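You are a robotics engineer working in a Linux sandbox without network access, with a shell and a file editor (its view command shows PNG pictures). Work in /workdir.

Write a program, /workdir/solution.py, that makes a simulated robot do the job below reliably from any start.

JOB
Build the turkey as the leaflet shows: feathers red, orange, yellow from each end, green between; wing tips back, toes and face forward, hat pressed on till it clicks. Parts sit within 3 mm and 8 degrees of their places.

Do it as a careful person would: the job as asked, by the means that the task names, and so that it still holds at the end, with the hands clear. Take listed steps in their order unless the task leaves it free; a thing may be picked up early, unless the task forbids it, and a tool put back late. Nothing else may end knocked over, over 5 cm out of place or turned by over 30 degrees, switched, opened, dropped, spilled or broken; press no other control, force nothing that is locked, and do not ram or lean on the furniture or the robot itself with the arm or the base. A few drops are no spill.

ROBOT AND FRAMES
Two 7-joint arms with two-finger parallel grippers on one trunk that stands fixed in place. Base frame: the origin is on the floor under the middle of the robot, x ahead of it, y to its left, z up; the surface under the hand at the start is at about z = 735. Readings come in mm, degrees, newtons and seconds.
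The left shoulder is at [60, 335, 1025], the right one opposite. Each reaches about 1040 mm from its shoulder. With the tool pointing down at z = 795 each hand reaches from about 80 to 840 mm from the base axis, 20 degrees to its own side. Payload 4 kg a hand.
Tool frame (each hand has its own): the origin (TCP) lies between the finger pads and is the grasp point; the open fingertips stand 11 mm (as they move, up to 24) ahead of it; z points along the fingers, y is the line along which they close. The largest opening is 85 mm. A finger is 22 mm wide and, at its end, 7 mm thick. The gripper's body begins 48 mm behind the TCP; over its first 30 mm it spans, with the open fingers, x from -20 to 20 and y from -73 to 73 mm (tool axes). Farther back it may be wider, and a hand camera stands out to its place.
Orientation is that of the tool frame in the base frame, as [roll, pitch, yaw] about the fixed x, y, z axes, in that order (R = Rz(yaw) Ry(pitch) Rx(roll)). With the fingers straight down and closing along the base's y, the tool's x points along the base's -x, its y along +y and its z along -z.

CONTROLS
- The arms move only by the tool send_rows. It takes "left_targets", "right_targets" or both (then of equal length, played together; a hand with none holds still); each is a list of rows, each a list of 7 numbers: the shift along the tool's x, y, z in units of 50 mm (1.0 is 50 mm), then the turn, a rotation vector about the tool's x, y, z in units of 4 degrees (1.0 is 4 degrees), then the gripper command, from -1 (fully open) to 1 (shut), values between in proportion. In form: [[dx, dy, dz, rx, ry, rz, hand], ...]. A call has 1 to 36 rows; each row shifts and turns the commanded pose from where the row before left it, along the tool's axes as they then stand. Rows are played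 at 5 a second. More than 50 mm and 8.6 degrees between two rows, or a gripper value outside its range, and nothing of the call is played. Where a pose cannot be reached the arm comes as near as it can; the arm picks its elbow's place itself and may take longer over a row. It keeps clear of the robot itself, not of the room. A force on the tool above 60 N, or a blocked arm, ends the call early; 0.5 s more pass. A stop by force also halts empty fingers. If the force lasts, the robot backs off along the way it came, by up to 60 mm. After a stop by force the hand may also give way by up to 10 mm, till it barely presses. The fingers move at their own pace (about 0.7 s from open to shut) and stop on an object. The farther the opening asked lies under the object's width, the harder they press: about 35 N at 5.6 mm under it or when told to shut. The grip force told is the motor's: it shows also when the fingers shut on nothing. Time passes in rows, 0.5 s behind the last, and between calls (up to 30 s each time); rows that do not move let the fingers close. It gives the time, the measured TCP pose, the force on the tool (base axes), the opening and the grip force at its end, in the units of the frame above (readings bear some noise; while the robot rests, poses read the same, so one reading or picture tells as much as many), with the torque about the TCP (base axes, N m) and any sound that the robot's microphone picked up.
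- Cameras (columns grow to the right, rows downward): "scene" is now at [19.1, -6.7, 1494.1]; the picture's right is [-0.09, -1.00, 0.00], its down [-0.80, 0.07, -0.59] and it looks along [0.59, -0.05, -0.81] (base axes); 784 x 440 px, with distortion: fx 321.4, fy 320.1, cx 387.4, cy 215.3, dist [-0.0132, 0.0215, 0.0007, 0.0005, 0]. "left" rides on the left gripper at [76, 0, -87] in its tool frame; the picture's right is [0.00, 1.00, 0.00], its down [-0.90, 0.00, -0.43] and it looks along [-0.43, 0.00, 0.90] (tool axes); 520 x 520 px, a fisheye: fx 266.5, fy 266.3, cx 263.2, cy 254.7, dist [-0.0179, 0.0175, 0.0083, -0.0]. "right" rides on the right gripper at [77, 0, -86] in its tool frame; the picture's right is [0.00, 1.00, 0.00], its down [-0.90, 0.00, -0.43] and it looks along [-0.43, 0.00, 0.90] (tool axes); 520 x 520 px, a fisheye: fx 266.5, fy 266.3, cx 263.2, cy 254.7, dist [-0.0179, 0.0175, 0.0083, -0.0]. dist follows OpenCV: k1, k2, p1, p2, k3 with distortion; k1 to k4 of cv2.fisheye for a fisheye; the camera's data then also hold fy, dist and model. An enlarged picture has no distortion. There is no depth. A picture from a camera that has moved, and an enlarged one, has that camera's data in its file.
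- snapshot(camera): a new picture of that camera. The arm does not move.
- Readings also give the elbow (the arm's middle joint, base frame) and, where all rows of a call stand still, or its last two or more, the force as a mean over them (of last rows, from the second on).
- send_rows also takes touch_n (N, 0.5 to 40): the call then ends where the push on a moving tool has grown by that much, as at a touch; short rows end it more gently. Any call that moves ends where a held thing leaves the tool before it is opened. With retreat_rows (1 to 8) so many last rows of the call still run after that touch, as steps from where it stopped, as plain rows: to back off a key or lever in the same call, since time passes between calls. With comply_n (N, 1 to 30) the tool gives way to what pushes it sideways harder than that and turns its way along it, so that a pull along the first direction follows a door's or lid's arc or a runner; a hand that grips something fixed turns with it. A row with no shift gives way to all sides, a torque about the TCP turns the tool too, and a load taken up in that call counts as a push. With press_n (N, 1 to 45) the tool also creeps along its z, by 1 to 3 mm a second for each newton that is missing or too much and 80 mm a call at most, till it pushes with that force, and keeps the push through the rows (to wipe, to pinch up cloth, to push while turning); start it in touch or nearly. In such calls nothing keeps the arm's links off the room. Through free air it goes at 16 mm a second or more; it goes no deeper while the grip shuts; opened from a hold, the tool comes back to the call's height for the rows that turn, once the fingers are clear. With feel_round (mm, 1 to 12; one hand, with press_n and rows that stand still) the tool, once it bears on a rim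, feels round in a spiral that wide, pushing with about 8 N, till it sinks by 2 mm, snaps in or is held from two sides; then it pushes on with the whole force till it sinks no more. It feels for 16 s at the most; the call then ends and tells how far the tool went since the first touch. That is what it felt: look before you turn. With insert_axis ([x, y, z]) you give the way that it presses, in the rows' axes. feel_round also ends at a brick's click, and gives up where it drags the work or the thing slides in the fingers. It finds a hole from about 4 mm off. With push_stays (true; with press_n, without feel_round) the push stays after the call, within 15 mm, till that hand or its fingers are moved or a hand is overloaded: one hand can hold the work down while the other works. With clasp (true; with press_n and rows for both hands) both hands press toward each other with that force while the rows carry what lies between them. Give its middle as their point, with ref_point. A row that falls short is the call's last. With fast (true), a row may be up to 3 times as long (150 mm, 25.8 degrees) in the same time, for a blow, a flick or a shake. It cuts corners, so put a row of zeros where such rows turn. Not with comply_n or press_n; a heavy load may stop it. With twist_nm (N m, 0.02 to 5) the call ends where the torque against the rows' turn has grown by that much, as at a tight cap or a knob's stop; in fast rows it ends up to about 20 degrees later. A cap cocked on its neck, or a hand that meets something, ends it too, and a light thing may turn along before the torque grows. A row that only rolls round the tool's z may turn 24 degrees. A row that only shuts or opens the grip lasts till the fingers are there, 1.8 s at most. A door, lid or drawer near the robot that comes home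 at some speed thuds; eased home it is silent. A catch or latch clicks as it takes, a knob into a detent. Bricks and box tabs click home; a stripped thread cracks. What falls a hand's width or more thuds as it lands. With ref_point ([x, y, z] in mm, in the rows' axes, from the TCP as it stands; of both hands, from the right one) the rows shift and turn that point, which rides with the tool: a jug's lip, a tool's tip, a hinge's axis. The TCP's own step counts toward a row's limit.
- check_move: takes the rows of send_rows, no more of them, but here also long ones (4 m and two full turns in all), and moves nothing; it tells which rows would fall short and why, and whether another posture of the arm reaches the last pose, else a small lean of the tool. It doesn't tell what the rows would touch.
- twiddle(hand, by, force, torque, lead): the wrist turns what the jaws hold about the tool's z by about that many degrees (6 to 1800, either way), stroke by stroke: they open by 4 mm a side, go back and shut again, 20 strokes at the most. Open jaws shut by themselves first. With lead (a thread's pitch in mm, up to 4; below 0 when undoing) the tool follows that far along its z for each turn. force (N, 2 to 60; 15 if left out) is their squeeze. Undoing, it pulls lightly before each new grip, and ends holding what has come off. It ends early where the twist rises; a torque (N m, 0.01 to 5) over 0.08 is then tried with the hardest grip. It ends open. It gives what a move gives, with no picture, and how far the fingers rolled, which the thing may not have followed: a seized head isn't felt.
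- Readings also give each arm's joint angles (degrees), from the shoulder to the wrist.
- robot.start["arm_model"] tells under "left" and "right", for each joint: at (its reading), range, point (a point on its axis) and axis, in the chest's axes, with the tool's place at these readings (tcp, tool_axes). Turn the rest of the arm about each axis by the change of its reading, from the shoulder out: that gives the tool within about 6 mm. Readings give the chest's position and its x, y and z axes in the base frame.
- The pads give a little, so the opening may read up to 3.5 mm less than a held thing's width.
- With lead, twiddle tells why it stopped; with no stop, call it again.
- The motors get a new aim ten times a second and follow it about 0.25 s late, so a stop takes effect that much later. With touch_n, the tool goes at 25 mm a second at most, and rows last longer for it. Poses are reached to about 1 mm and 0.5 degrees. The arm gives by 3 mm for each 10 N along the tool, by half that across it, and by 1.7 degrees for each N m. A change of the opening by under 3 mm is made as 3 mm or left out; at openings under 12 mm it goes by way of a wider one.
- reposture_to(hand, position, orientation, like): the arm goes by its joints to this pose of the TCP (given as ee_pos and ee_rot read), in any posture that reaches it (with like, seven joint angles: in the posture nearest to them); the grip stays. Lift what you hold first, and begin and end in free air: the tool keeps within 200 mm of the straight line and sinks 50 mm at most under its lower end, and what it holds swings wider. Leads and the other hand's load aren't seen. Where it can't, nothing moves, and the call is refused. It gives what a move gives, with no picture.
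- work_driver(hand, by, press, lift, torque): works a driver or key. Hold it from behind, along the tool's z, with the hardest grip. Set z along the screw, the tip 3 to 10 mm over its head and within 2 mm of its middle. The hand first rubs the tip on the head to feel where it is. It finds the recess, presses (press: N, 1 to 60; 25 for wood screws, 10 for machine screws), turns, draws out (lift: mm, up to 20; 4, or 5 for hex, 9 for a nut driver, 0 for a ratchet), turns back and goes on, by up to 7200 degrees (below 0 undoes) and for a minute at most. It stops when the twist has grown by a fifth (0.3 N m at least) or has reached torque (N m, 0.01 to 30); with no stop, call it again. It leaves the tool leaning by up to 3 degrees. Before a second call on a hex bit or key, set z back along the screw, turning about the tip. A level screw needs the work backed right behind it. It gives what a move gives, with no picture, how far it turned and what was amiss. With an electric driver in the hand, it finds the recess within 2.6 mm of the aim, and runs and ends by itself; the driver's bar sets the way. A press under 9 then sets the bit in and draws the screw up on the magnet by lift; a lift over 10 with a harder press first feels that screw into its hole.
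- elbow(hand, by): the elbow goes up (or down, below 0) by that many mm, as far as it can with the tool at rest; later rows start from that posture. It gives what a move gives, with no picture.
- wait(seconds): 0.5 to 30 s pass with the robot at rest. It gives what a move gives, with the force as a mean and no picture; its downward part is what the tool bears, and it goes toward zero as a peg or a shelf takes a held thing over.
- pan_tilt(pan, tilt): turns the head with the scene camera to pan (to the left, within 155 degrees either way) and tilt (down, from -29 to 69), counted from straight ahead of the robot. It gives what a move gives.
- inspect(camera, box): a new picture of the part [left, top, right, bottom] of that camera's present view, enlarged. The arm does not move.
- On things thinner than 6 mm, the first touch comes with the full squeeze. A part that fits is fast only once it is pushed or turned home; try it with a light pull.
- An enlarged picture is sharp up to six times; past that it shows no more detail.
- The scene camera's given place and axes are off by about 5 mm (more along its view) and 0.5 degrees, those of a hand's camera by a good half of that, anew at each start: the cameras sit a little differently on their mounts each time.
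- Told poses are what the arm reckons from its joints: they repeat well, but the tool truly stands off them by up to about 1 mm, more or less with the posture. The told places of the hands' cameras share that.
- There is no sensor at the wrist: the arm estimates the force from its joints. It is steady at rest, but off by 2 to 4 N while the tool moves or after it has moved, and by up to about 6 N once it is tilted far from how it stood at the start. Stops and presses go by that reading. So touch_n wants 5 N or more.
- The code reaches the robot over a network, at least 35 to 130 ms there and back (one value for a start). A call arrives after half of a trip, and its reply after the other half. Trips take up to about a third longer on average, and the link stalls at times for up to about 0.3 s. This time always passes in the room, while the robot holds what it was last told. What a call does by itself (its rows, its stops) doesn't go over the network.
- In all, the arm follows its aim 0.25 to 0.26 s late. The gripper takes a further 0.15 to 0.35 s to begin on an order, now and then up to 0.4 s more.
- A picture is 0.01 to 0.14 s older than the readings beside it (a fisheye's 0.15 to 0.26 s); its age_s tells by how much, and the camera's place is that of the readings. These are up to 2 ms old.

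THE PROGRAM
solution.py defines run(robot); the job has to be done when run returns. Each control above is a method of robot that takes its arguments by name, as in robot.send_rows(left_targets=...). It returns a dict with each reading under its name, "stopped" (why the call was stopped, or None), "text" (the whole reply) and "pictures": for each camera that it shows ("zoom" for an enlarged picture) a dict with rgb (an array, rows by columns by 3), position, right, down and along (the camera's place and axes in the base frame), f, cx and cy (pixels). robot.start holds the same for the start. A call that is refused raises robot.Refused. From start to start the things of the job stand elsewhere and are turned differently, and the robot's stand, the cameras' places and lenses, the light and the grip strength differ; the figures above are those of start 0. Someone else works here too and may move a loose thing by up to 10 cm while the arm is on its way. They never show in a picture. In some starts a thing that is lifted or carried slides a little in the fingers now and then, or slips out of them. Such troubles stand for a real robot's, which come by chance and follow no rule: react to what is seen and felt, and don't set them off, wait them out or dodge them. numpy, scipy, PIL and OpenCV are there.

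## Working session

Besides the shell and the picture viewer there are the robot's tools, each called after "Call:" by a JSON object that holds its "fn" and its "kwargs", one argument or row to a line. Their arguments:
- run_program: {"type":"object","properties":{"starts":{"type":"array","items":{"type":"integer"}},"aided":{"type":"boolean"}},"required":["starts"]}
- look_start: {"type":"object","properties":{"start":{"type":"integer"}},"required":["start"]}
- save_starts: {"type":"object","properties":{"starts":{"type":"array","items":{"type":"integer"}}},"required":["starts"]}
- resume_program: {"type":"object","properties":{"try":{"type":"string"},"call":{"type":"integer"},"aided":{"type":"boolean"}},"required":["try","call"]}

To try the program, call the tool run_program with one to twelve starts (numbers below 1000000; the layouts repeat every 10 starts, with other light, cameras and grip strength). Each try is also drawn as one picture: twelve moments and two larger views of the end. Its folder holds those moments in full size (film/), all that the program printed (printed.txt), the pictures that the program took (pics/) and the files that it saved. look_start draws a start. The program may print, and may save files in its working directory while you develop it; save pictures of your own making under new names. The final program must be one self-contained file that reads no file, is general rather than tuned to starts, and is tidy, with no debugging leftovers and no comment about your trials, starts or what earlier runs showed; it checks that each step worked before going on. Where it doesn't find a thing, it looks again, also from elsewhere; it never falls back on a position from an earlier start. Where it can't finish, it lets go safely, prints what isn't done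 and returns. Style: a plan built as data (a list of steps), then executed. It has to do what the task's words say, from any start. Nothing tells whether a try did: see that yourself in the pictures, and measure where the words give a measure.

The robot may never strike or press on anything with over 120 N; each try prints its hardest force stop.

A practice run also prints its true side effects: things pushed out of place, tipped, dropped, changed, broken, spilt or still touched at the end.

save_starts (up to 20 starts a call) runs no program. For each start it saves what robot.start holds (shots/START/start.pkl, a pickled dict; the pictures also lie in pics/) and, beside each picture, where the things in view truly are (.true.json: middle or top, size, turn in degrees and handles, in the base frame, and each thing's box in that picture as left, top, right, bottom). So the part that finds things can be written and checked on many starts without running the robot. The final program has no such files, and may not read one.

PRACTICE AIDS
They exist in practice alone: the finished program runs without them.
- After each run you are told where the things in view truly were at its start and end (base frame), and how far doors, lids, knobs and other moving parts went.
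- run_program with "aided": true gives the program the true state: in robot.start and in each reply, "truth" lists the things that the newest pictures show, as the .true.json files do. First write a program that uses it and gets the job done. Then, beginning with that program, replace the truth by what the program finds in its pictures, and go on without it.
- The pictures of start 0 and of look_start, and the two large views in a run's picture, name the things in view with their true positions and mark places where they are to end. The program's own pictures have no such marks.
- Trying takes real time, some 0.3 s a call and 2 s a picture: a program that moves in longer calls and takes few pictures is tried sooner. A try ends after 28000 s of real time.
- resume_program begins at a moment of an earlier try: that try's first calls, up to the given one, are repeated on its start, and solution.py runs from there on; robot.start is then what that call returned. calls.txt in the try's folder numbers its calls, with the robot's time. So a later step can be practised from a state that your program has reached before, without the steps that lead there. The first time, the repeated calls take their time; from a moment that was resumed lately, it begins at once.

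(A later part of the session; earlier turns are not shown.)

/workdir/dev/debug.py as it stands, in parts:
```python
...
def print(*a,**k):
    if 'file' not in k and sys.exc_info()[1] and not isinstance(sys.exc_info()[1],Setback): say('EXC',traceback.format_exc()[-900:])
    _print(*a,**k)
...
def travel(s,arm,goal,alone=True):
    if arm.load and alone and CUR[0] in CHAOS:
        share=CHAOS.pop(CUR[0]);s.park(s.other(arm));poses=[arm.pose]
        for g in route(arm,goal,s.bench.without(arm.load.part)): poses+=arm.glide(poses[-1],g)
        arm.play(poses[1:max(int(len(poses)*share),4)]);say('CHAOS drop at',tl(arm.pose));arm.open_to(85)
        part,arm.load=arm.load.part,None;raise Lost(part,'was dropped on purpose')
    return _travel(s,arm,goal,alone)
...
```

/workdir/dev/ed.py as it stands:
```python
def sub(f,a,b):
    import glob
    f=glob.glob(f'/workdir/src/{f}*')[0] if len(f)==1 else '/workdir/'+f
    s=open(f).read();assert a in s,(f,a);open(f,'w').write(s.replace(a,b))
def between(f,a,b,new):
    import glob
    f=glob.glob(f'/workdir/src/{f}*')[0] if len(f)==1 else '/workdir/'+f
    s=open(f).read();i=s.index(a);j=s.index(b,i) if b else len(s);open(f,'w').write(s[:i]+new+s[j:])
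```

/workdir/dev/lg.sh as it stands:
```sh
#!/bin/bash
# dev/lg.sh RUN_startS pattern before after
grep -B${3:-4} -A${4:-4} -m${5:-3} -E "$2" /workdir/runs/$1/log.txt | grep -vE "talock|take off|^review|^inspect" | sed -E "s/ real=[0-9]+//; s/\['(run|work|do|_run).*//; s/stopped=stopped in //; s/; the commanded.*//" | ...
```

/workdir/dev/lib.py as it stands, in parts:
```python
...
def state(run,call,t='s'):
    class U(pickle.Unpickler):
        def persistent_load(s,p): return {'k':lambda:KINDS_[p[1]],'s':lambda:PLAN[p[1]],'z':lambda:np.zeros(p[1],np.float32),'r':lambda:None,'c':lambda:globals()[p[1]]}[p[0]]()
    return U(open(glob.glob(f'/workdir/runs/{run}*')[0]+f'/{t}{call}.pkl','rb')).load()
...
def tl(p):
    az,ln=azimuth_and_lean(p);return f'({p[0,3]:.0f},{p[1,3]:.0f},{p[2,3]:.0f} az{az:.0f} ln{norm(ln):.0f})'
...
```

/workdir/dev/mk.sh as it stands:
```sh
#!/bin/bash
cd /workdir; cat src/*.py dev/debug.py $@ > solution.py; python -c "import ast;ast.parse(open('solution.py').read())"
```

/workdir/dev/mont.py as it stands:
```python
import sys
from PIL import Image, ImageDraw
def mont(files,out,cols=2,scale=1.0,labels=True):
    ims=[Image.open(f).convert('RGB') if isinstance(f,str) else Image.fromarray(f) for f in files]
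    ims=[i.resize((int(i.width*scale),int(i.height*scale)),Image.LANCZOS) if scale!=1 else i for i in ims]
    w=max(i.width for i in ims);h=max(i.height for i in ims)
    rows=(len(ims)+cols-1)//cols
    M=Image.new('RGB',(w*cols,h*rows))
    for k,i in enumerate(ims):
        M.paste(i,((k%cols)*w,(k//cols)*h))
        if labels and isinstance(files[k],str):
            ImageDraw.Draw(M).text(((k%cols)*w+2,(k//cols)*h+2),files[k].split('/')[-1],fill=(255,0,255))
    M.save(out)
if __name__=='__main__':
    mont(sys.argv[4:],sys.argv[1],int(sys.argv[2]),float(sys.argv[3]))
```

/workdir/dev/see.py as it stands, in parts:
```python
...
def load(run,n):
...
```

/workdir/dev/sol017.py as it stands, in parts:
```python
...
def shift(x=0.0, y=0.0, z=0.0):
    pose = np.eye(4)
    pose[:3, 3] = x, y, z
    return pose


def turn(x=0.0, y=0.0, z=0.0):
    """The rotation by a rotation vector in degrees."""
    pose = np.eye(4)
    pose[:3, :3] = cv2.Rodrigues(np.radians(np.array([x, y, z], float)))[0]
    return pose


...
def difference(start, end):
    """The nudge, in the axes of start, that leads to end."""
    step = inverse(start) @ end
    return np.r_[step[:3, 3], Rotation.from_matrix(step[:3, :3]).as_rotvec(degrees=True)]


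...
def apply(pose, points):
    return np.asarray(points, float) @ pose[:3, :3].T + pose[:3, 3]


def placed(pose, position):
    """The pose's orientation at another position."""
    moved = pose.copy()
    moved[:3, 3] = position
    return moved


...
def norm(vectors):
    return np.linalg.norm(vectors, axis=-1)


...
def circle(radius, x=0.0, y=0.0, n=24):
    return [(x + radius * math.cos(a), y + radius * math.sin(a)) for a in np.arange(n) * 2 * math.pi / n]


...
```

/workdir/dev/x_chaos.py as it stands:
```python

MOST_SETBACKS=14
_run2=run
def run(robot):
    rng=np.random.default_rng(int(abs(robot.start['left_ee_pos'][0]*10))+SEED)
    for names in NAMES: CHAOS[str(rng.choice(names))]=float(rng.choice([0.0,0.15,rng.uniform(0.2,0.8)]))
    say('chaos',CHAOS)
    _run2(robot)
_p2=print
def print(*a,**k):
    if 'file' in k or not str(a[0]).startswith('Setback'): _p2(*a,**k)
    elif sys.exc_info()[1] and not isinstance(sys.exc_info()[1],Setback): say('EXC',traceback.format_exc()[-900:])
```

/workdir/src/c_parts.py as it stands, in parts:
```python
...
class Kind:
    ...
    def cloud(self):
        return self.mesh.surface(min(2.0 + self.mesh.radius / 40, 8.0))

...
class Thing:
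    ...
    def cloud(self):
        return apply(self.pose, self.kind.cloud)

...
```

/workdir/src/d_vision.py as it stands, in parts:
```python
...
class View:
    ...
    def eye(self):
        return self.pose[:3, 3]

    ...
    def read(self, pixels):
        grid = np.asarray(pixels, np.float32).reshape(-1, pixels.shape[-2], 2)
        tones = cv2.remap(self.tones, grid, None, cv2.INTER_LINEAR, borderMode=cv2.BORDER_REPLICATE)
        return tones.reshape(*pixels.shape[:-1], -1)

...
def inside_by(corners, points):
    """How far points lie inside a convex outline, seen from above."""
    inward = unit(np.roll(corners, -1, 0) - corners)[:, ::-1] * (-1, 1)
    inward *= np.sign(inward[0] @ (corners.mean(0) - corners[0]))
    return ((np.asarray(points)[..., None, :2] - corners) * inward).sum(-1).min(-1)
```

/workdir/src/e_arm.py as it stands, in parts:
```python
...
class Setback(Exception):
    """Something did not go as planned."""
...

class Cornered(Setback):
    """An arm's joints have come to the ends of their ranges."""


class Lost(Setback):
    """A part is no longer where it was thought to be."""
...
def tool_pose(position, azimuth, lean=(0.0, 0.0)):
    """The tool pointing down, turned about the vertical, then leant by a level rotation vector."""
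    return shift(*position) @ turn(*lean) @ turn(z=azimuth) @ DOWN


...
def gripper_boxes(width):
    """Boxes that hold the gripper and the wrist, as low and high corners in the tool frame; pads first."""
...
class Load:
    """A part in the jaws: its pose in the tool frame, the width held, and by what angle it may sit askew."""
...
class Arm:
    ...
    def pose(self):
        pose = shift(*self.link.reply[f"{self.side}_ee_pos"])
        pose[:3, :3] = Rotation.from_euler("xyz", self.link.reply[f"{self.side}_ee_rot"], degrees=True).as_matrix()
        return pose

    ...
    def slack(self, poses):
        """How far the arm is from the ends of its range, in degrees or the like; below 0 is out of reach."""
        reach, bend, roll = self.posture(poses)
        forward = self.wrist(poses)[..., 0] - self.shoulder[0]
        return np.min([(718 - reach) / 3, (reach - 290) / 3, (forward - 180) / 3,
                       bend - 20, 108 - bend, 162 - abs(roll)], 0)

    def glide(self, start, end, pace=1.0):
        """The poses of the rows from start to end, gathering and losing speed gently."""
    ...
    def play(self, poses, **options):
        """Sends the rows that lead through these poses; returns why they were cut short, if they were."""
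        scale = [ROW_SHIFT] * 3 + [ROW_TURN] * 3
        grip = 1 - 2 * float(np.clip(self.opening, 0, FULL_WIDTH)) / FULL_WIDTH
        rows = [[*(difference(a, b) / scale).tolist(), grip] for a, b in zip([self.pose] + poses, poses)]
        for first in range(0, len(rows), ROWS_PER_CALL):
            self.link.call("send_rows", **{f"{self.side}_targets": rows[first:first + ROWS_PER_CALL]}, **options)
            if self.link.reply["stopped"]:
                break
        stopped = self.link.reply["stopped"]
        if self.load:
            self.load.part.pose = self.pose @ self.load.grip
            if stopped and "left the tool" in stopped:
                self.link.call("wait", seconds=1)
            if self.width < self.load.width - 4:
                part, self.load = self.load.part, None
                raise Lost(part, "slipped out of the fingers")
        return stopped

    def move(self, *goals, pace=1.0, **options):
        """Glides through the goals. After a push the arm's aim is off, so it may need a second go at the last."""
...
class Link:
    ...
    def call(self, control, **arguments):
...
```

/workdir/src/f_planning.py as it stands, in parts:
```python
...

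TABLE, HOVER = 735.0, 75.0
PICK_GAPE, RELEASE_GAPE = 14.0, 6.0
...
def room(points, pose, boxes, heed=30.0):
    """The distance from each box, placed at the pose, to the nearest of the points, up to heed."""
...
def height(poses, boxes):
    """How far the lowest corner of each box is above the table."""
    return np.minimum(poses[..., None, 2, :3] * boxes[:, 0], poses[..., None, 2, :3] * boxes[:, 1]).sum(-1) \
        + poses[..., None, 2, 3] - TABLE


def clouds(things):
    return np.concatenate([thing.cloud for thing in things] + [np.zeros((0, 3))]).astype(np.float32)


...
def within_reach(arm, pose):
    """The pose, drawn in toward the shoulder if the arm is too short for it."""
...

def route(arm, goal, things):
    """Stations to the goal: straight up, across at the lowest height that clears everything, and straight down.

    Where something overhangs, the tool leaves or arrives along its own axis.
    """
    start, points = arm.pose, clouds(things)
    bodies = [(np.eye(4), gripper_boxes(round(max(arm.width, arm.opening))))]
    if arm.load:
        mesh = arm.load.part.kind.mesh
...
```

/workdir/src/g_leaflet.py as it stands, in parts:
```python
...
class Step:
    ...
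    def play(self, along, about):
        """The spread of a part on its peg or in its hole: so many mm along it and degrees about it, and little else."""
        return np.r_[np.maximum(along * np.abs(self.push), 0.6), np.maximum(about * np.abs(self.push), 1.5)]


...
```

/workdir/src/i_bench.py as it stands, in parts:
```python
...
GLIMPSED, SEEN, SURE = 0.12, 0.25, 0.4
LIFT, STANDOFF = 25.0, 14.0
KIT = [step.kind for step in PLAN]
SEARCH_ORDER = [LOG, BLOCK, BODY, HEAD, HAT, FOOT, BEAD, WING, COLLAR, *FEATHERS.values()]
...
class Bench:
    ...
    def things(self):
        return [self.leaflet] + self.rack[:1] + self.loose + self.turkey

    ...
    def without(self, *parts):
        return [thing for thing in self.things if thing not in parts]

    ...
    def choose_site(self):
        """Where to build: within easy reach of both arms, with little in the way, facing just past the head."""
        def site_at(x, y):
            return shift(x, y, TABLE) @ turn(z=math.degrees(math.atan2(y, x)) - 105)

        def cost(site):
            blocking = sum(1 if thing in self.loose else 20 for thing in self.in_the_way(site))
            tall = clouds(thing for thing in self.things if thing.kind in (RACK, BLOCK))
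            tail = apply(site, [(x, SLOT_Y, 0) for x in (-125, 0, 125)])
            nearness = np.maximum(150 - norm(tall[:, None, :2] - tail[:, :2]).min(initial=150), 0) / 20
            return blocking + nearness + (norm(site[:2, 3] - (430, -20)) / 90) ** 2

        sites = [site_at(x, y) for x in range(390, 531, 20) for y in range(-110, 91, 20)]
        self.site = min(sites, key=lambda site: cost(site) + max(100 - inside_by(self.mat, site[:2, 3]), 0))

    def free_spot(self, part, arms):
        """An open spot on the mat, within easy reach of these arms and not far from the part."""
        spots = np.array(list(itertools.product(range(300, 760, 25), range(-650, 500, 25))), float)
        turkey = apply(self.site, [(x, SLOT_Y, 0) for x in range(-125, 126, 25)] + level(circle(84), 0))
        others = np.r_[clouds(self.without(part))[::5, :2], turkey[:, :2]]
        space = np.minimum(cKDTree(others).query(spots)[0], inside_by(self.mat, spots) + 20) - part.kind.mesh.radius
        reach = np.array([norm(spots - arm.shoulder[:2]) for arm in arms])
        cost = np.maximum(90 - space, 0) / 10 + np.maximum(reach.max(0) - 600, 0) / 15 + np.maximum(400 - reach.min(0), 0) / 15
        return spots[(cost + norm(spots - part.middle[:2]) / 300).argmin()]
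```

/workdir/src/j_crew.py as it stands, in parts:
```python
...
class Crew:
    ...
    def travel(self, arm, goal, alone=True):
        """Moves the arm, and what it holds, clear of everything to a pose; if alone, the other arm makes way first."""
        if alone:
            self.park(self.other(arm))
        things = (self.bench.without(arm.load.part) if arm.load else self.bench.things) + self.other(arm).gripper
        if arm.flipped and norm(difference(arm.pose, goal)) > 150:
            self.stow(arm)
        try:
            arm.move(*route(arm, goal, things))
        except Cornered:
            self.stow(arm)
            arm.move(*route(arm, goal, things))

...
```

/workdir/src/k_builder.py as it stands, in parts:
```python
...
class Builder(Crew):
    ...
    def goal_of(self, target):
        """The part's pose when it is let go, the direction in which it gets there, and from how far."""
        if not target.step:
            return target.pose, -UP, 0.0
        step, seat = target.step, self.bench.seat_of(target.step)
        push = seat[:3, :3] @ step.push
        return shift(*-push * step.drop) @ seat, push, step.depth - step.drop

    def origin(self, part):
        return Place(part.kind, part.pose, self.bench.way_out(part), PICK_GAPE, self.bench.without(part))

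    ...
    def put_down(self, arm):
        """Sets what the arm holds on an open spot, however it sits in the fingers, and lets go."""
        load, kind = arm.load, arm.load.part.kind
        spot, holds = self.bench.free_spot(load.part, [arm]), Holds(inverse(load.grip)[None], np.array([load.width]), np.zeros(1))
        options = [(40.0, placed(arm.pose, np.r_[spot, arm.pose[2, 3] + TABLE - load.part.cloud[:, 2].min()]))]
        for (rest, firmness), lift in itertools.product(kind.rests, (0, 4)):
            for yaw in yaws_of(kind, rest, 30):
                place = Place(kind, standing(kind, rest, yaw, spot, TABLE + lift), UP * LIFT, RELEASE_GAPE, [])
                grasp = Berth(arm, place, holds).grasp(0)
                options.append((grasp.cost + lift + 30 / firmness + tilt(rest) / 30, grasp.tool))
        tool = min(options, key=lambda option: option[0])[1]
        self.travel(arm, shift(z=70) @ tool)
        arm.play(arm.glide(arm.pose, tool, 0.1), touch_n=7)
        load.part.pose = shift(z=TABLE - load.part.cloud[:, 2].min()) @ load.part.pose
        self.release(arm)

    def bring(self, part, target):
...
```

View /workdir/dev/m.png

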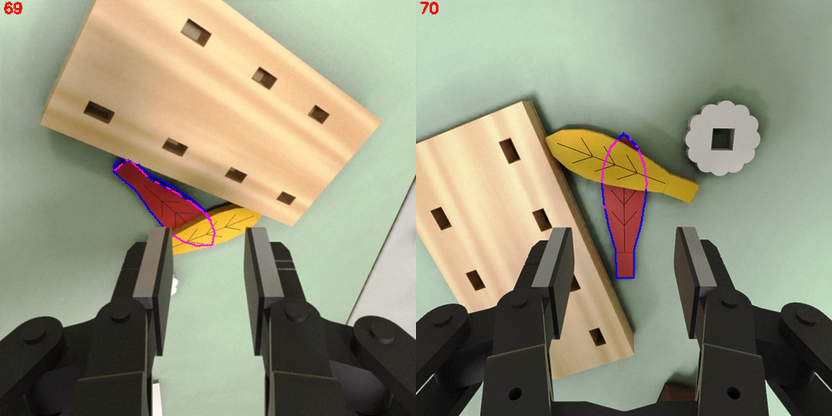

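```bash
cd /workdir && sed -n '/DRAG/,$p' runs/025_start11/log.txt | grep -vE "talock|^review|^inspect|guesses" | sed -E "s/ real=[0-9]+//; s/\['(run|work|do|_run).*//; s/stopped=stopped in //; s/; the commanded.*//; s/ cpu=.*//" | cut -c1-150 | head -64
```

```text
  DRAG left (567,225,764 az90 ln20) [  20.8 -118.2    0. ]
    call 384 send_rows row 10 (left hand): the force on the tool changed by as much as was asked
 leg red feather (558,78,738 h131 t90) -> feather 7 rl c=1.9 w=12.0 (564,83,761 az-139 ln0) (521,-12,855 az-116 ln26)
  locate v78 red feather (568,87,739 h134 t90) moved [ 8.3 11.1  0.2] 3deg s=0.53 r=0.51 
  take off=[-0.1 -0.2  0.2  0.1 -0.2 -0.1] w=11.9 F=[1.9 2.2 0.7]
  HANDOVER (672,-34,847 az-50 ln25) (628,34,853 az-0 ln65)
  measure v79 part [-0.5 -0.5  1.4 -0.2  2.2  0. ] s=0.59/0.38
  measure v80 part [-0.5 -0.3  0.7 -0.6 -0.6  0.4] s=0.56/0.30/0.56
SETBACK the jaws did not shut squarely on the red feather call 408 t=934 
RECOVER call 408 t=934
  PUT DOWN right call 411 t=945
== feather 5 call 429 t=986
 leg yellow feather (611,201,745 h-161 t90) -> feather 5 lr c=1.5 w=12.0 (608,210,768 az109 ln5) (489,-77,907 az-116 ln3)
SETBACK the yellow feather is not where it was seen call 432 t=992 
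  locate v83 yellow feather (611,201,745 h-161 t90) moved [0. 0. 0.] 0deg s=0.00 r=0.00 the yellow feather is not where it was seen
RECOVER call 432 t=992
 examine v 87 yellow feather (695,-466,738 h-139 t90) -> (697,-460,746 h-137 t90) 0.56 call 455 t=1034
== feather 7 call 455 t=1034
 leg red feather (627,-491,738 h150 t90) -> feather 7 rl c=1.8 w=12.0 (631,-484,761 az-120 ln0) (520,-12,854 az-116 ln26)
  locate v88 red feather (626,-494,737 h150 t90) moved [-1.6 -3.5 -0.8] 0deg s=0.47 r=0.56 
  take off=[ 0.3 -1.   0.6 -0.1  0.  -0.1] w=11.9 F=[ 1.3 -0.1  3. ]
  HANDOVER (628,-31,835 az-130 ln45) (672,31,865 az-180 ln45)
  measure v89 part [ 2.9  0.4 -2.2  1.1  0.5  0.3] s=0.74/0.30
  measure v90 part [ 0.1 -0.   0.9  0.7 -0.4  0.1] s=0.47/0.04/0.83
  take off=[ 0.2 -0.4 -0.  -0.2 -0.2  0.1] w=5.9 F=[-2.1  0.2  0. ]
  measure v91 part [ -3.9   0.1  -2.9   0.6 -46.2  -0.5] s=0.54/0.60 log [39.  -6.6 -0.1 -6.4] s=0.76/0.22
SETBACK the red feather has shifted too far in the fingers call 479 t=1090 
RECOVER call 479 t=1090
  PUT DOWN left call 479 t=1090
 examine v 95 green feather (446,-133,839 h-131 t7) -> (450,-139,842 h-121 t12) 0.42 call 508 t=1160
== feather 4 call 508 t=1160
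== feather 5 call 508 t=1160
 leg yellow feather (698,-461,746 h-137 t90) -> feather 5 rl c=1.2 w=12.0 (691,-453,768 az-47 ln5) (477,-98,904 az57 ln9)
SETBACK the yellow feather is not where it was seen call 511 t=1166 
  locate v96 yellow feather (698,-461,746 h-137 t90) moved [0. 0. 0.] 0deg s=0.00 r=0.00 the yellow feather is not where it was seen
RECOVER call 511 t=1166
 examine v 100 yellow feather (688,-125,738 h-153 t90) -> (689,-123,738 h-152 t90) 0.63 call 537 t=1222
 examine v 102 green feather (510,-167,738 h98 t90) -> None 0.00 call 546 t=1240
 examine v 103 green feather (447,-134,839 h-127 t8) -> (450,-139,841 h-121 t12) 0.46 call 550 t=1253
== feather 4 call 550 t=1253
== feather 7 call 550 t=1253
 leg red feather (625,27,741 h91 t83) -> feather 7 l c=3.4 w=6 (625,113,764 az90 ln38) (511,-42,847 az58 ln29)
  locate v104 red feather (626,36,741 h88 t82) moved [1.5 8.8 0. ] 1deg s=0.67 r=0.62 
  take off=[-0.4 -0.  -0.4  0.1 -0.1  0.1] w=5.9 F=[-2.9  3.6  3.4]
  measure v105 part [-9.9  0.8  1.1  0.8 60.3 -0.9] s=0.83/0.69 log [14.  -3.2  0.5 -0.6] s=0.80/0.80
SETBACK the red feather has shifted too far in the fingers call 563 t=1284 
RECOVER call 563 t=1284
  PUT DOWN left call 563 t=1284
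 examine v 109 green feather (439,-146,840 h-129 t8) -> (439,-150,841 h-123 t12) 0.42 call 595 t=1356
== feather 4 call 595 t=1356
== feather 5 call 595 t=1356
 leg yellow feather (689,-123,738 h-152 t90) -> feather 5 rl c=2.3 w=12.0 (683,-112,762 az118 ln10) (468,-110,904 az55 ln5)
  locate v110 yellow feather (689,-123,738 h-152 t90) moved [ 0.   0.4 -0.1] 0deg s=0.63 r=0.64 
 leg yellow feather (689,-123,738 h-152 t90) -> (300,48,738 h0 t90) r c=3.4 w=27.8 (659,-66,760 az118 ln0) (300,-16,760 az-90 ln0)
  locate v111 yellow feather (689,-123,738 h-152 t89) moved [ 0.2  0.1 -0.1] 0deg s=0.77 r=0.66 
  take off=[ 0.1  0.7 -0.  -0.2 -0.   0.3] w=28.1 F=[ 0.8 -0.5  0.9]
  measure v112 part [ 2.2 -0.1 -1.  -0.2  0.5 -0.9] s=0.61/0.53
  push short=1.3 F=[0.7 0.3 8.6] w=28.1 off=[ 0.4  0.2 -1.3 -0.1  0.1 -0.3]
 leg yellow feather (300,48,738 h0 t90) -> feather 5 rl c=1.5 w=12.0 (300,40,761 az-90 ln0) (468,-110,904 az55 ln5)
  locate v113 yellow feather (300,48,738 h0 t90) moved [-0.  -0.1  0.2] 0deg s=0.63 r=0.71 
  take off=[-0.7 -0.6 -0.8  0.1 -0.  -0. ] w=11.9 F=[-0.5  0.4  2. ]
  HANDOVER (290,-28,919 az73 ln66) (310,28,961 az21 ln28)
  measure v114 part [-3.4  0.1  2.2 -0.4 -0.5  0.5] s=0.47/0.75
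  measure v115 part [ 0.2  0.1 -0.6 -0.3  0.3  0.2] s=0.64/0.62/0.47
```

```bash
cd /workdir && python dev/see.py 025_start11 "90,91" 3 0.75
```

```text
(no output)
```

View /workdir/dev/m.png

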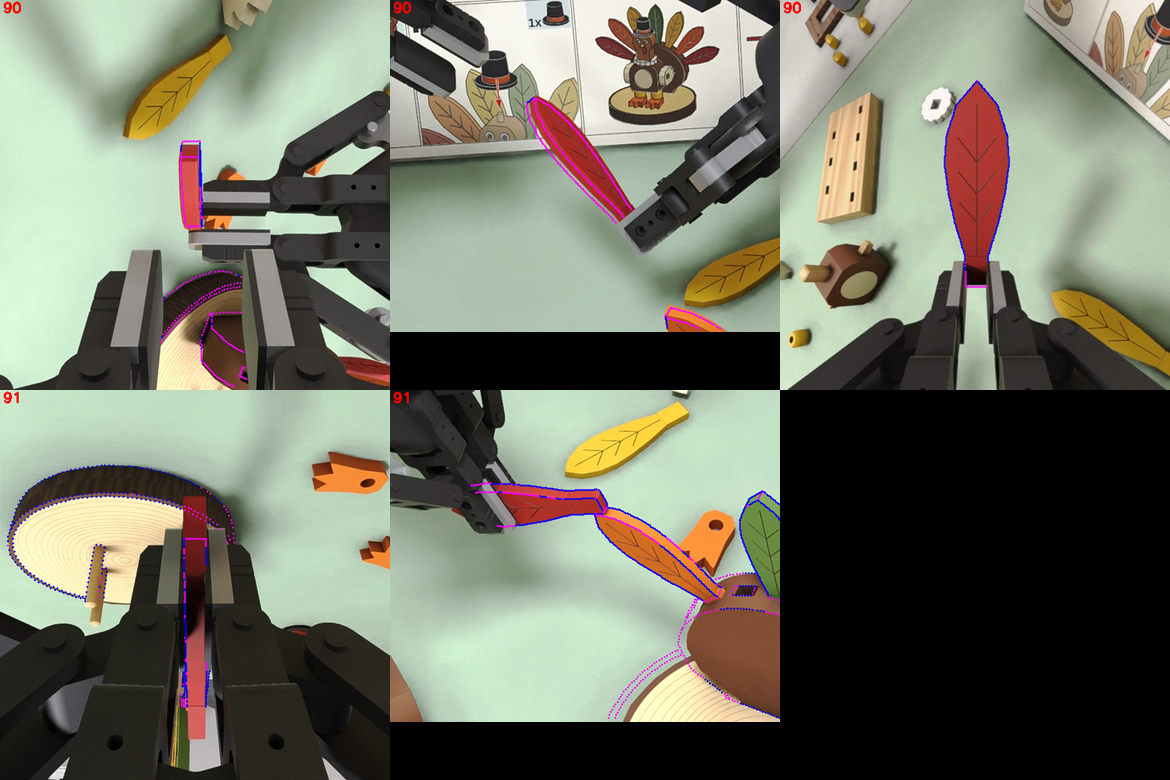

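```bash
cd /workdir && python dev/see.py 025_start11 "80,87" 5 0.55; sed -n '404,411p' runs/025_start11/calls.txt | tr '\n' ';'; cat > dev/t_dbg.py <<'EOF'
exec(open('/workdir/dev/lib.py').read())
B=state('025_start11',408,'r')
for a in B.arms: print(tl(a.pose),a.force,a.width,a.opening,a.load and a.load.width)
EOF
python dev/t_dbg.py; grep -E "jaws did not" runs/025_start14/log.txt | cut -c1-100; dev/lg.sh 025_start14 "jaws did not" 3 8 1;  dev/lg.sh 025_start14 "shifted too far" 4 1 1
```

```text
404 920.4 s inspect;405 922.9 s send_rows;406 927.4 s send_rows;407 933.1 s send_rows;408 934.3 s send_rows;409 935.9 s send_rows;410 943.6 s send_rows;411 945.4 s send_rows;(630,34,853 az0 ln63) [-3.6 -1.5  1.2] 20.0 20.0 None
(672,-33,847 az-50 ln25) [ 1.8 -0.5  2. ] 11.9 0 12.0
SETBACK the jaws did not shut squarely on the collar call 510 t=1139 real=1209 ['run', 'work', 'do',
== collar call 503 t=1117
 leg collar (642,99,735 h2) -> collar l c=0.3 w=43.3 (642,99,759 az107 ln0) (435,-101,865 az-17 ln0) cpu=1 call 503
  locate v90 collar (637,96,735 h3) moved [-4.9 -3.4 -0. ] 1deg s=0.80 r=0.71 
SETBACK the jaws did not shut squarely on the collar call 510 t=1139 
RECOVER call 510 t=1139
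== collar call 525 t=1171
 leg collar (558,75,735 h4) -> collar l c=0.2 w=43.3 (558,75,759 az109 ln0) (435,-101,865 az-17 ln0) cpu=0 call 525
  locate v93 collar (556,76,735 h5) moved [-1.9  0.9 -0. ] 1deg s=0.80 r=0.69 
 leg wing (448,-63,735 h7) -> (326,38,735 h7) r c=0.3 w=12 (447,-54,767 az-83 ln5) (325,47,767 az-83 ln5) cpu=0 call 13
  locate v2 wing (445,-68,735 h7) moved [-2.7 -4.3 -0. ] 0deg s=0.74 r=0.68 
  measure v3 part [  7.   -0.2  -0.9   0.  -46.9  -0.4] s=0.75/0.34
SETBACK the wing has shifted too far in the fingers call 22 t=44 
RECOVER call 22 t=44
```

View /workdir/dev/m.png

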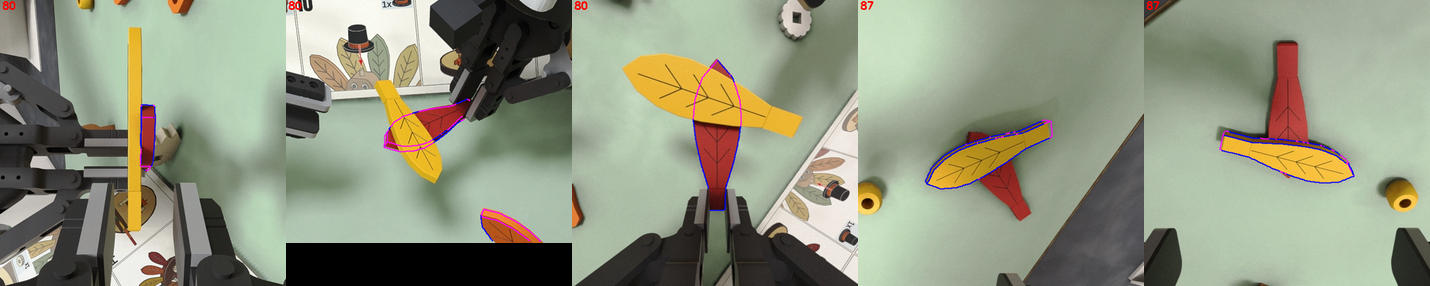

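```bash
cd /workdir && cp -r src dev/src_v3 && cat > /tmp/e.py <<'EOF'
from ed import *
between('f','def route(arm, goal, things):',None,'''class Pilot:
    """Finds ways for an arm, and what it holds, among the things."""

    def __init__(self, arm, things):
        self.arm, self.points, self.leeway = arm, clouds(things), 0.0
        self.bodies = [(np.eye(4), gripper_boxes(round(max(arm.width, arm.opening))))]
        if arm.load:
            mesh = arm.load.part.kind.mesh
            self.bodies.append((arm.load.grip, np.array([[mesh.middle - mesh.size / 2, mesh.middle + mesh.size / 2]])))

    def headroom(self, pose):
        return min(height(pose @ offset, boxes).min() for offset, boxes in self.bodies)

    def space(self, pose):
        return min(self.headroom(pose), *(room(self.points, pose @ offset, boxes).min() for offset, boxes in self.bodies))

    def free(self, first, last, pace=0.3, least=None):
        """Whether the straight way leaves so much space; if none is asked, not much less than there is at its ends."""
        if least is None:
            least = min(self.space(first), self.space(last))
            least = min(0.6 * least, least - 0.3, 8.0)
        poses = [first] + self.arm.glide(first, last, pace)
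        return self.arm.slack(np.array(poses)).min() > self.leeway and all(self.space(pose) >= least for pose in poses)

    def raised(self, pose, level):
        return within_reach(self.arm, shift(z=max(level - pose[2, 3], 0)) @ pose)

    def doors(self, pose):
        """Poses to which the tool gets out straight from under whatever overhangs it, the most open way first."""
        ways = [-pose[:3, 2]] + [apply(turn(z=bearing) @ turn(y=-15), X) for bearing in range(0, 360, 30)]
        ways.sort(key=lambda way: -self.space(shift(*25 * way) @ pose))
        doors = (shift(*length * way) @ pose for length in (0, 60, 140) for way in ways[:1 + 12 * bool(length)])
        return list(itertools.islice((door for door in doors if self.free(pose, door)
                                      and self.free(door, self.raised(door, CEILING - 100))), 3))

    def across(self, first, last, ceiling=CEILING):
        """The ends of the lowest free way from above one pose to above another, or None."""
        for level in np.arange(min(first[2, 3], last[2, 3]), ceiling, 20):
            up, over = self.raised(first, level), self.raised(last, level)
            if self.free(up, over, 0.6, 18):
                return [up, over] if self.free(first, up) else None
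        return None

    def ways(self, first, last):
        """Ways between two poses: over everything, and with a load also low round it, to rise only near the end."""
        if (over := self.across(first, last)) and self.free(over[1], last):
            yield [first, *over, last]
            if self.arm.load and norm((last - first)[:2, 3]) > 120:
                for x, y in circle(160, n=12):
                    bend = shift(x, y, LIFT - self.headroom(last)) @ last
                    if bend[0, 3] > min(first[0, 3], last[0, 3]) and norm((bend - first)[:2, 3]) < norm((last - first)[:2, 3]) + 60:
                        low = self.across(first, bend, over[0][2, 3] + 1)
                        if low and (high := self.across(low[1], last)) and self.free(high[1], last):
                            yield [first, *low, *high, last]

    def exposure(self, stations):
        """The length of a way, weighted by how far a load would fall from it."""
        return sum((norm((b - a)[:3, 3]) + 40) * (self.headroom(a) + self.headroom(b))
                   for a, b in zip(stations, stations[1:]) if norm(difference(a, b)) > 1)

    def route(self, goal):
        """The stations on the way from where the tool is to the goal."""
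        start = self.arm.pose
        self.leeway = min(self.arm.slack(start), self.arm.slack(goal), 0) - 3
        if norm(difference(start, goal)) < 40 and self.free(start, goal, 0.2):
            return [goal]
        for attempt in range(3):
            self.leeway -= 12 * (attempt == 2)
            for first, last in itertools.product(*(self.doors(pose) if attempt else [pose] for pose in (start, goal))):
                if way := min(self.ways(first, last), key=self.exposure, default=None):
                    stations = [start, *way]
                    return [b for a, b in zip(stations, way) if min(norm(difference(c, b)) for c in (a, goal)) > 1] + [goal]
        raise Setback(f"there is no free way for the {self.arm.side} arm")


''')
sub('f','TABLE, HOVER = 735.0, 75.0','TABLE, CEILING = 735.0, 1120.0\nHOVER, LIFT, STANDOFF = 75.0, 25.0, 14.0')
sub('i','LIFT, STANDOFF = 25.0, 14.0\n','')
sub('j','arm.move(*route(arm, goal, things))','arm.move(*Pilot(arm, things).route(goal))')
sub('dev/debug.py','route(arm,goal,s.bench.without(arm.load.part))','Pilot(arm,s.bench.without(arm.load.part)).route(goal)')
sub('e','''            if stopped and "left the tool" in stopped:
                self.link.call("wait", seconds=1)
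            if self.width < self.load.width - 4:
                part, self.load = self.load.part, None
                raise Lost(part, "slipped out of the fingers")
        return stopped
''','''            if stopped and "left the tool" in stopped or self.width < self.load.width - 4:
                self.link.call("wait", seconds=1)
                self.check_hold()
        return stopped

    def check_hold(self):
        """Tells from the jaws' width whether the part has gone, or hangs in them by some thinner bit of it."""
        part = self.load.part
        if self.width < 2:
            self.load = None
            raise Lost(part, "slipped out of the fingers")
        if self.width < self.load.width - 4:
            self.load.width = self.width
            raise Setback(f"the {part.kind.name} has twisted in the fingers")
''')
EOF
PYTHONPATH=dev python /tmp/e.py; cat dev/t_lay.py; grep -n "def circle" -A4 src/*.py
```

```text
# plans every step in every layout, from the found start poses
exec(open('/workdir/dev/lib.py').read())
KINDS={k.name:k for k in [LOG,BLOCK,FOOT,BEAD,BODY,WING,COLLAR,HEAD,HAT,RACK,LEAFLET,*FEATHERS.values()]}
class R: pass
r=R();r.start=pickle.load(open('/workdir/shots/0/start.pkl','rb'))
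B=Builder(r)
for n in eval(sys.argv[1]):
    b=B.bench=Bench.__new__(Bench);b.mat=pickle.load(open(f'dev/mat{n}.pkl','rb'))
    lay=pickle.load(open(f'dev/lay{n}.pkl','rb'))
    b.rack=[];b.loose=[];b.built={};b.clicked=set();b.leaflet=None
    for k,p in lay:
        t=Thing(KINDS[k],p)
        if k=='leaflet': b.leaflet=t
        elif k=='rack':
            cols=list(np.random.default_rng(n).permutation(FEATHER_COLOURS))
            fe=[Thing(FEATHERS[c],p@shift(x,y,RACK_FLOOR)) for c,(x,y) in zip(cols,RACK_SLOTS)];b.rack=[t]+fe;b.loose+=fe
        else:
            b.loose.append(t)
            if 'feather' in k: b.rack.append(t)
    b.choose_site();out=[];t0=time.time()
    def bring(part,T):
        o=''
        for k in range(5):
            try: leg,g=B.next_leg(part,T)
            except Setback: o+='FAIL';break
            o+=f"{''.join(x.arm.side[0] for x in g[::2])}{cost_of(g):.0f}"+('' if leg is T else f'>')
            if part in b.rack: b.rack.remove(part)
            part.pose=B.goal_of(leg)[0]
            if leg is T: break
        else: o+='LOOP'
        return o
    for part in b.in_the_way(b.site):
        arm = min(B.arms[::-1], key=lambda arm: norm(part.middle - arm.shoulder) > 650)
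        out.append('clear '+part.kind.name[:4]+':'+bring(part,Target(pose=standing(part.kind, np.eye(4), heading(part.pose), b.free_spot(part, [arm]), TABLE))))
    for st in PLAN:
        aim=(b.seat_of(st) if st.host else b.site)[:3,3]
        part=min((t for t in b.loose if t.kind is st.kind),key=lambda t:norm(t.middle-aim))
        out.append(st.name[:2]+st.name[-2:]+':'+bring(part,Target(st) if st.host else Target(pose=b.site)))
        part.pose=b.seat_of(st) if st.host else b.site
        b.loose.remove(part);b.built[st.name]=part
    print(n,b.site[:2,3],' '.join(out),f'{time.time()-t0:.0f}s',flush=True)
src/b_mesh.py:62:def circle(radius, x=0.0, y=0.0, n=24):
src/b_mesh.py-63-    return [(x + radius * math.cos(a), y + radius * math.sin(a)) for a in np.arange(n) * 2 * math.pi / n]
src/b_mesh.py-64-
src/b_mesh.py-65-
src/b_mesh.py-66-def rectangle(width, depth, x=0.0, y=0.0):
```

```bash
cd /workdir && cat > /tmp/e.py <<'EOF'
from ed import *
sub('e','''class Cornered(Setback):''','''class Blocked(Setback):
    """There is no free way for an arm."""


class Cornered(Setback):''')
sub('f','raise Setback(f"there is no free way for the {self.arm.side} arm")','raise Blocked(f"there is no free way for the {self.arm.side} arm")')
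sub('k','''        options = [(40.0, placed(arm.pose, np.r_[spot, arm.pose[2, 3] + TABLE - load.part.cloud[:, 2].min()]))]
''','''        lowered = shift(z=TABLE - load.part.cloud[:, 2].min()) @ arm.pose
        options = [(40.0, placed(lowered, np.r_[spot, lowered[2, 3]]))]
''')
sub('k','''        self.travel(arm, shift(z=70) @ tool)
        arm.play(arm.glide(arm.pose, tool, 0.1), touch_n=7)''','''        try:
            self.travel(arm, shift(z=70) @ tool)
        except Blocked:
            tool = lowered
        arm.play(arm.glide(arm.pose, tool, 0.1), touch_n=7)''')
sub('i','''            return blocking + nearness + (norm(site[:2, 3] - (430, -20)) / 90) ** 2

        sites = [site_at(x, y) for x in range(390, 531, 20) for y in range(-110, 91, 20)]
        self.site = min(sites, key=lambda site: cost(site) + max(100 - inside_by(self.mat, site[:2, 3]), 0))
''','''            brink = max(220 - inside_by(self.mat, site[:2, 3]), 0) / 40
            return blocking + nearness + brink ** 2 + (norm(site[:2, 3] - (440, -20)) / 90) ** 2

        self.site = min((site_at(x, y) for x in range(390, 531, 20) for y in range(-110, 91, 20)), key=cost)
''')
sub('i','"""Where to build: within easy reach of both arms, with little in the way, facing just past the head."""','"""Where to build: within easy reach of both arms, off the table\'s edge, with little in the way."""')
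sub('i','inside_by(self.mat, spots) + 20)','inside_by(self.mat, spots) - 50)')
EOF
PYTHONPATH=dev python /tmp/e.py; cat >> dev/lib.py <<'EOF'
def put(arm,pose,width,load=None):
    r=arm.link.reply;r[arm.side+'_ee_pos']=pose[:3,3].tolist();r[arm.side+'_ee_rot']=Rotation.from_matrix(pose[:3,:3]).as_euler('xyz',degrees=True).tolist()
    r[arm.side+'_width']=width;arm.opening=width;arm.load=load
def routes(B,part,leg,g):
    """routes of one leg; text with the carry's heights"""
    b=B.bench;a=g[0].arm;o='';t0=time.time()
    try:
        put(a,a.park,g[0].opening);o='a';Pilot(a,b.things).route(g[0].tool@shift(z=-HOVER))
        put(a,shift(*B.origin(part).way_out)@g[0].tool,g[0].width,Load(part,g[0].grip,g[0].width,0))
        if len(g)>2:
            o='h';Pilot(a,b.without(part)).route(g[1].tool);a.load=None;a=g[2].arm;put(a,g[2].tool,g[2].width,Load(part,g[2].grip,g[2].width,0))
        _,d,depth=B.goal_of(leg);o='c';P=Pilot(a,b.without(part));t0=time.time();st=P.route(shift(*-d*(depth+STANDOFF))@g[-1].tool);dt=time.time()-t0
        hs='['+','.join(f'{P.headroom(p):.0f}' for p in st)+']'+(f'{dt:.0f}s' if dt>2.5 else '')
        put(a,g[-1].tool@shift(z=-0.7*HOVER),g[-1].opening);o='r';Pilot(a,b.without(part)+[Thing(part.kind,B.goal_of(leg)[0])]).route(a.park)
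        return hs
    except Blocked: a.load=None;return 'BLOCKED'+o
EOF
python - <<'EOF'
s=open('/workdir/dev/t_lay.py').read()
s=s.replace("""            if part in b.rack: b.rack.remove(part)""","""            rr=routes(B,part,leg,g);o+=rr if len(sys.argv)>2 or 'BL' in rr or 's' in rr else ''
            if part in b.rack: b.rack.remove(part)""")
open('/workdir/dev/t_lay.py','w').write(s)
s=open('/workdir/dev/t_drop.py').read()
s=s.replace("""        if leg is T: break""","""        rr=routes(B,part,leg,g);o+=rr if 'BL' in rr or 's' in rr else ''
        if leg is T: break""")
open('/workdir/dev/t_drop.py','w').write(s)
EOF
(python dev/t_lay.py "[3]" v; python dev/t_lay.py "[0,1,2,4]") > /tmp/a.txt 2>&1 & python dev/t_lay.py "[5,6,7,8,9]" > /tmp/b.txt 2>&1; wait; cat /tmp/a.txt /tmp/b.txt
```

```text
3 [410. -50.] clear wing:r0[34,34,14] loce:l0[33,34,14] tack:l1[145,145,56,36] fe 1:r7[101,125,118,78] fe 7:l2[114,143,78] fe 2:l2[77,85,125,125,103] fe 6:l1[134,144,103] fe 3:l1[45,45,165,165,122] fe 5:l1[125,125,182,182,122] fe 4:l0[45,45,185,185,132] riot:r1[165,165,120,80] leot:r7[83,84,220,220,80] riad:r0[105,105,220,220,80] lead:r5[145,145,140,80] body:r1[65,65,225,225,80] ring:r3[185,185,62] leng:r3[205,205,62] coar:r0[185,185,162,142] head:r0[104,105,225,225,142] haat:r1[25,225,225,188] 29s
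0 [390.  30.] clear body:r0 loce:r0 tack:l1 fe 1:r3 fe 7:l2 fe 2:l1 fe 6:l1 fe 3:l1 fe 5:l1 fe 4:l0 riot:r0 leot:r1 riad:r0 lead:r7 body:r1 ring:r3 leng:r3 coar:r0 head:r4 haat:r1 25s
1 [430. -90.] clear bead:r0 clear wing:r0 loce:l0 tack:l8 fe 1:l5>l1 fe 7:l2 fe 2:l2 fe 6:l1 fe 3:l1 fe 5:l1 fe 4:l1 riot:r0 leot:r1 riad:r0 lead:r1 body:r1 ring:r3 leng:r1>l3 coar:l0 head:r2 haat:r1 32s
2 [ 470. -110.] clear foot:r1 clear bead:r0 loce:r1 tack:l1 fe 1:r5 fe 7:l2 fe 2:r2 fe 6:l1 fe 3:r1 fe 5:l1 fe 4:l1 riot:r1 leot:r1 riad:r0 lead:r8 body:r1 ring:r3 leng:r4 coar:r0 head:r12>r0 haat:r1 20s
4 [ 450. -110.] clear wing:r0 loce:r0 tack:l2 fe 1:r3 fe 7:l3 fe 2:r2 fe 6:l1 fe 3:r1 fe 5:l1 fe 4:l1 riot:r1 leot:r1 riad:r0 lead:r1 body:r1 ring:l3 leng:r3 coar:l0 head:r1 haat:r2 14s
5 [470.  50.] clear body:l0 loce:r1 tack:l5 fe 1:r3 fe 7:l4 fe 2:r2 fe 6:l1 fe 3:l1 fe 5:l1 fe 4:l2 riot:r1 leot:r2 riad:r2 lead:r1 body:l1 ring:r2 leng:r5>r2 coar:r1 head:r0 haat:r1 23s
6 [ 410. -110.] clear body:l0 clear bead:r0 clear coll:r0 loce:l0 tack:l1 fe 1:r4 fe 7:l2 fe 2:l2 fe 6:l1 fe 3:l1 fe 5:l1 fe 4:l1 riot:r1 leot:r1 riad:r0 lead:r1 body:l1 ring:r3 leng:l3 coar:r0 head:r10 haat:r1 17s
7 [ 450. -110.] clear head:r0 clear bead:l0 loce:r1 tack:l8 fe 1:r4 fe 7:l2 fe 2:r2 fe 6:l1 fe 3:r1 fe 5:l1 fe 4:l1 riot:r0 leot:r2 riad:r0 lead:r1 body:r1 ring:r3 leng:r4>l3 coar:r4 head:r0 haat:r1 17s
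8 [ 510. -110.] clear body:r0 clear bead:r0 clear coll:r0 loce:r1 tack:l9 fe 1:r3 fe 7:l3 fe 2:r3 fe 6:l2 fe 3:r2 fe 5:l1 fe 4:l2 riot:r0 leot:r7>r1 riad:r0 lead:r6 body:r1 ring:l10>r3 leng:r3 coar:r0 head:r0 haat:r1 18s
9 [390. -30.] clear body:r0 loce:l0 tack:l1 fe 1:l6 fe 7:l2 fe 2:l2 fe 6:l1 fe 3:l1 fe 5:l1 fe 4:l0 riot:l5 leot:r1 riad:r0 lead:r1 body:l1 ring:r2 leng:r3 coar:r2 head:r0 haat:l1 18s
```

```bash
cd /workdir && cat > /tmp/e.py <<'EOF'
from ed import *
between('f','''        if (over := self.across(first, last)) and''','''    def exposure''','''        over = self.across(first, last)
        if not over or not self.free(over[1], last):
            return
        yield [first, *over, last]
        distance = norm((last - first)[:2, 3])
        for x, y in (circle(160, n=12) + circle(250, n=16)) if self.arm.load else []:
            bend = shift(x, y, LIFT - self.headroom(last)) @ last
            if bend[0, 3] > min(first[0, 3], last[0, 3]) - 30 and norm((bend - first)[:2, 3]) + math.hypot(x, y) < 2 * distance:
                low = self.across(first, bend, over[0][2, 3] - 30)
                if low and (high := self.across(low[1], last)) and self.free(high[1], last):
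                    yield [first, *low, *high, last]

''')
EOF
PYTHONPATH=dev python /tmp/e.py; python dev/t_lay.py "[3,1]" v > /tmp/a.txt 2>&1 & python dev/t_lay.py "[5,8]" v > /tmp/b.txt 2>&1; wait; cat /tmp/a.txt /tmp/b.txt
```

```text
3 [410. -50.] clear wing:r0[34,34,14] loce:l0[33,34,14] tack:l1[145,145,36] fe 1:r7[114,137,78] fe 7:l2[114,143,78] fe 2:l2[77,85,125,125,103] fe 6:l1[134,144,103] fe 3:l1[45,45,165,165,122] fe 5:l1[105,105,185,185,122] fe 4:l0[45,45,185,185,132] riot:r1[45,45,185,185,80] leot:r7[83,84,120,120,80] riad:r0[105,105,220,220,80] lead:r5[125,125,100,80] body:r1[65,65,225,225,80] ring:r3[185,185,62] leng:r3[205,205,62] coar:r0[45,45,205,205,142] head:r0[64,65,185,185,142] haat:r1[25,225,225,188] 38s
1 [430. -90.] clear bead:r0[54,54,14] clear wing:r0[34,34,14] loce:l0[44,45,34,14] tack:l8[48,48,36] fe 1:l5>[131,186,6]l1[97,80,138,138,78] fe 7:l2[96,125,98,78] fe 2:l2[78,85,145,145,103] fe 6:l1[136,146,103] fe 3:l1[157,156,122] fe 5:l1[65,65,165,165,122] fe 4:l1[65,65,205,205,132] riot:r0[225,225,80] leot:r1[65,65,185,185,80] riad:r0[25,145,145,80] lead:r1[125,125,220,220,80] body:r1[25,85,85,80] ring:r3[45,45,205,205,62] leng:r1>[25,34,34,14]l3[45,45,185,185,62] coar:l0[65,65,165,165,142] head:r2[45,45,185,185,142] haat:r1[25,205,205,188] 40s
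5 [470.  50.] clear body:l0[34,34,14] loce:r1[53,54,14] tack:l5[124,125,36] fe 1:r3[112,138,78] fe 7:l4[132,162,78] fe 2:r2[112,120,103] fe 6:l1[131,141,103] fe 3:l1[152,151,122] fe 5:l1[171,171,122] fe 4:l2[45,45,185,185,132] riot:r1[85,85,120,120,80] leot:r2[85,85,120,120,80]3s riad:r2[85,85,140,140,80] lead:r1[185,185,80] body:l1[145,145,100,80] ring:r2[45,45,225,225,62]3s leng:r5>[54,54,14]r2[25,205,205,62] coar:r1[85,85,165,165,142] head:r0[25,165,165,142] haat:r1[25,205,205,188] 35s
8 [ 510. -110.] clear body:r0[34,34,14] clear bead:r0[34,34,14] clear coll:r0[54,54,14] loce:r1[73,74,14] tack:l9[25,45,45,36] fe 1:r3[111,135,78] fe 7:l3[90,120,78] fe 2:r3[115,125,143,143,103] fe 6:l2[130,140,103] fe 3:r2[86,85,165,165,122] fe 5:l1[45,45,185,185,122] fe 4:l2[45,45,205,205,132] riot:r0[105,105,220,220,80] leot:r7>[65,65,74,74,14]r1[125,125,80] riad:r0[145,145,80] lead:r6[125,125,180,180,80] body:r1[45,45,225,225,80] ring:l10>[54,54,14]r3[25,185,185,62] leng:r3[25,185,185,62] coar:r0[25,225,225,142] head:r0[25,225,225,142] haat:r1[25,225,225,188] 26s
```

```bash
cd /workdir && (timeout 560 python dev/t_drop.py 200 45 > /tmp/a.txt 2>&1 & timeout 560 python dev/t_drop.py 300 45 > /tmp/b.txt 2>&1; wait); cat /tmp/a.txt /tmp/b.txt | wc -l; grep -hE "BLOCK|FAIL|LOOP|Error|\]" /tmp/a.txt /tmp/b.txt | cut -c1-150; cat > dev/t_dbg.py <<'EOF'
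exec(open('/workdir/dev/lib.py').read())
B=state('025_start10',479,'r');a=B.arms[1]
P=Pilot(a,B.bench.without(a.load.part));t0=time.time()
print([tl(p) for p in P.route(tool_pose((550,-84,776),90,(0,0)))],time.time()-t0)
EOF
python dev/t_dbg.py
```

```text
90
321 L3 right bead (831,-53,746 h131 t90) FAIL t be got at where it lies 40s
['(399,-154,803 az-62 ln40)', '(470,-223,808 az90 ln0)', '(470,-223,816 az90 ln0)', '(550,-84,816 az90 ln0)', '(550,-84,776 az90 ln0)'] 0.6878595352172852
```

```bash
cd /workdir && cat > dev/x_1.py <<'EOF'
SEED=3;NAMES=[['feather 1','feather 7','feather 2','feather 6','feather 3','feather 5','feather 4'],['right foot','left foot','right bead','left bead'],['body','right wing','left wing'],['collar','head','hat','hat']]
EOF
dev/mk.sh dev/x_chaos.py dev/x_1.py; cat > dev/sb.sh <<'EOF'
#!/bin/bash
# setbacks of a run
for d in /workdir/runs/$1_*; do echo "-- $(basename $d)"; grep -E "CHAOS|SETBACK|HANDOVER|DRAG|TAP|^EXC|no leg|STOW|^end" $d/log.txt | grep -v "on purpose" | sed -E "s/ real=[0-9]+//; s/\['(run|work|do|_run|recover).*//; s/ t=[0-9]+//; s/HANDOVER.*/HANDOVER/; s/SETBACK the//; s/CHAOS drop at/CHAOS/" | cut -c1-110 | uniq | head -${2:-16} | tr '\n' ';'; echo; done
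EOF
chmod +x dev/sb.sh
```

```text
(no output)
```

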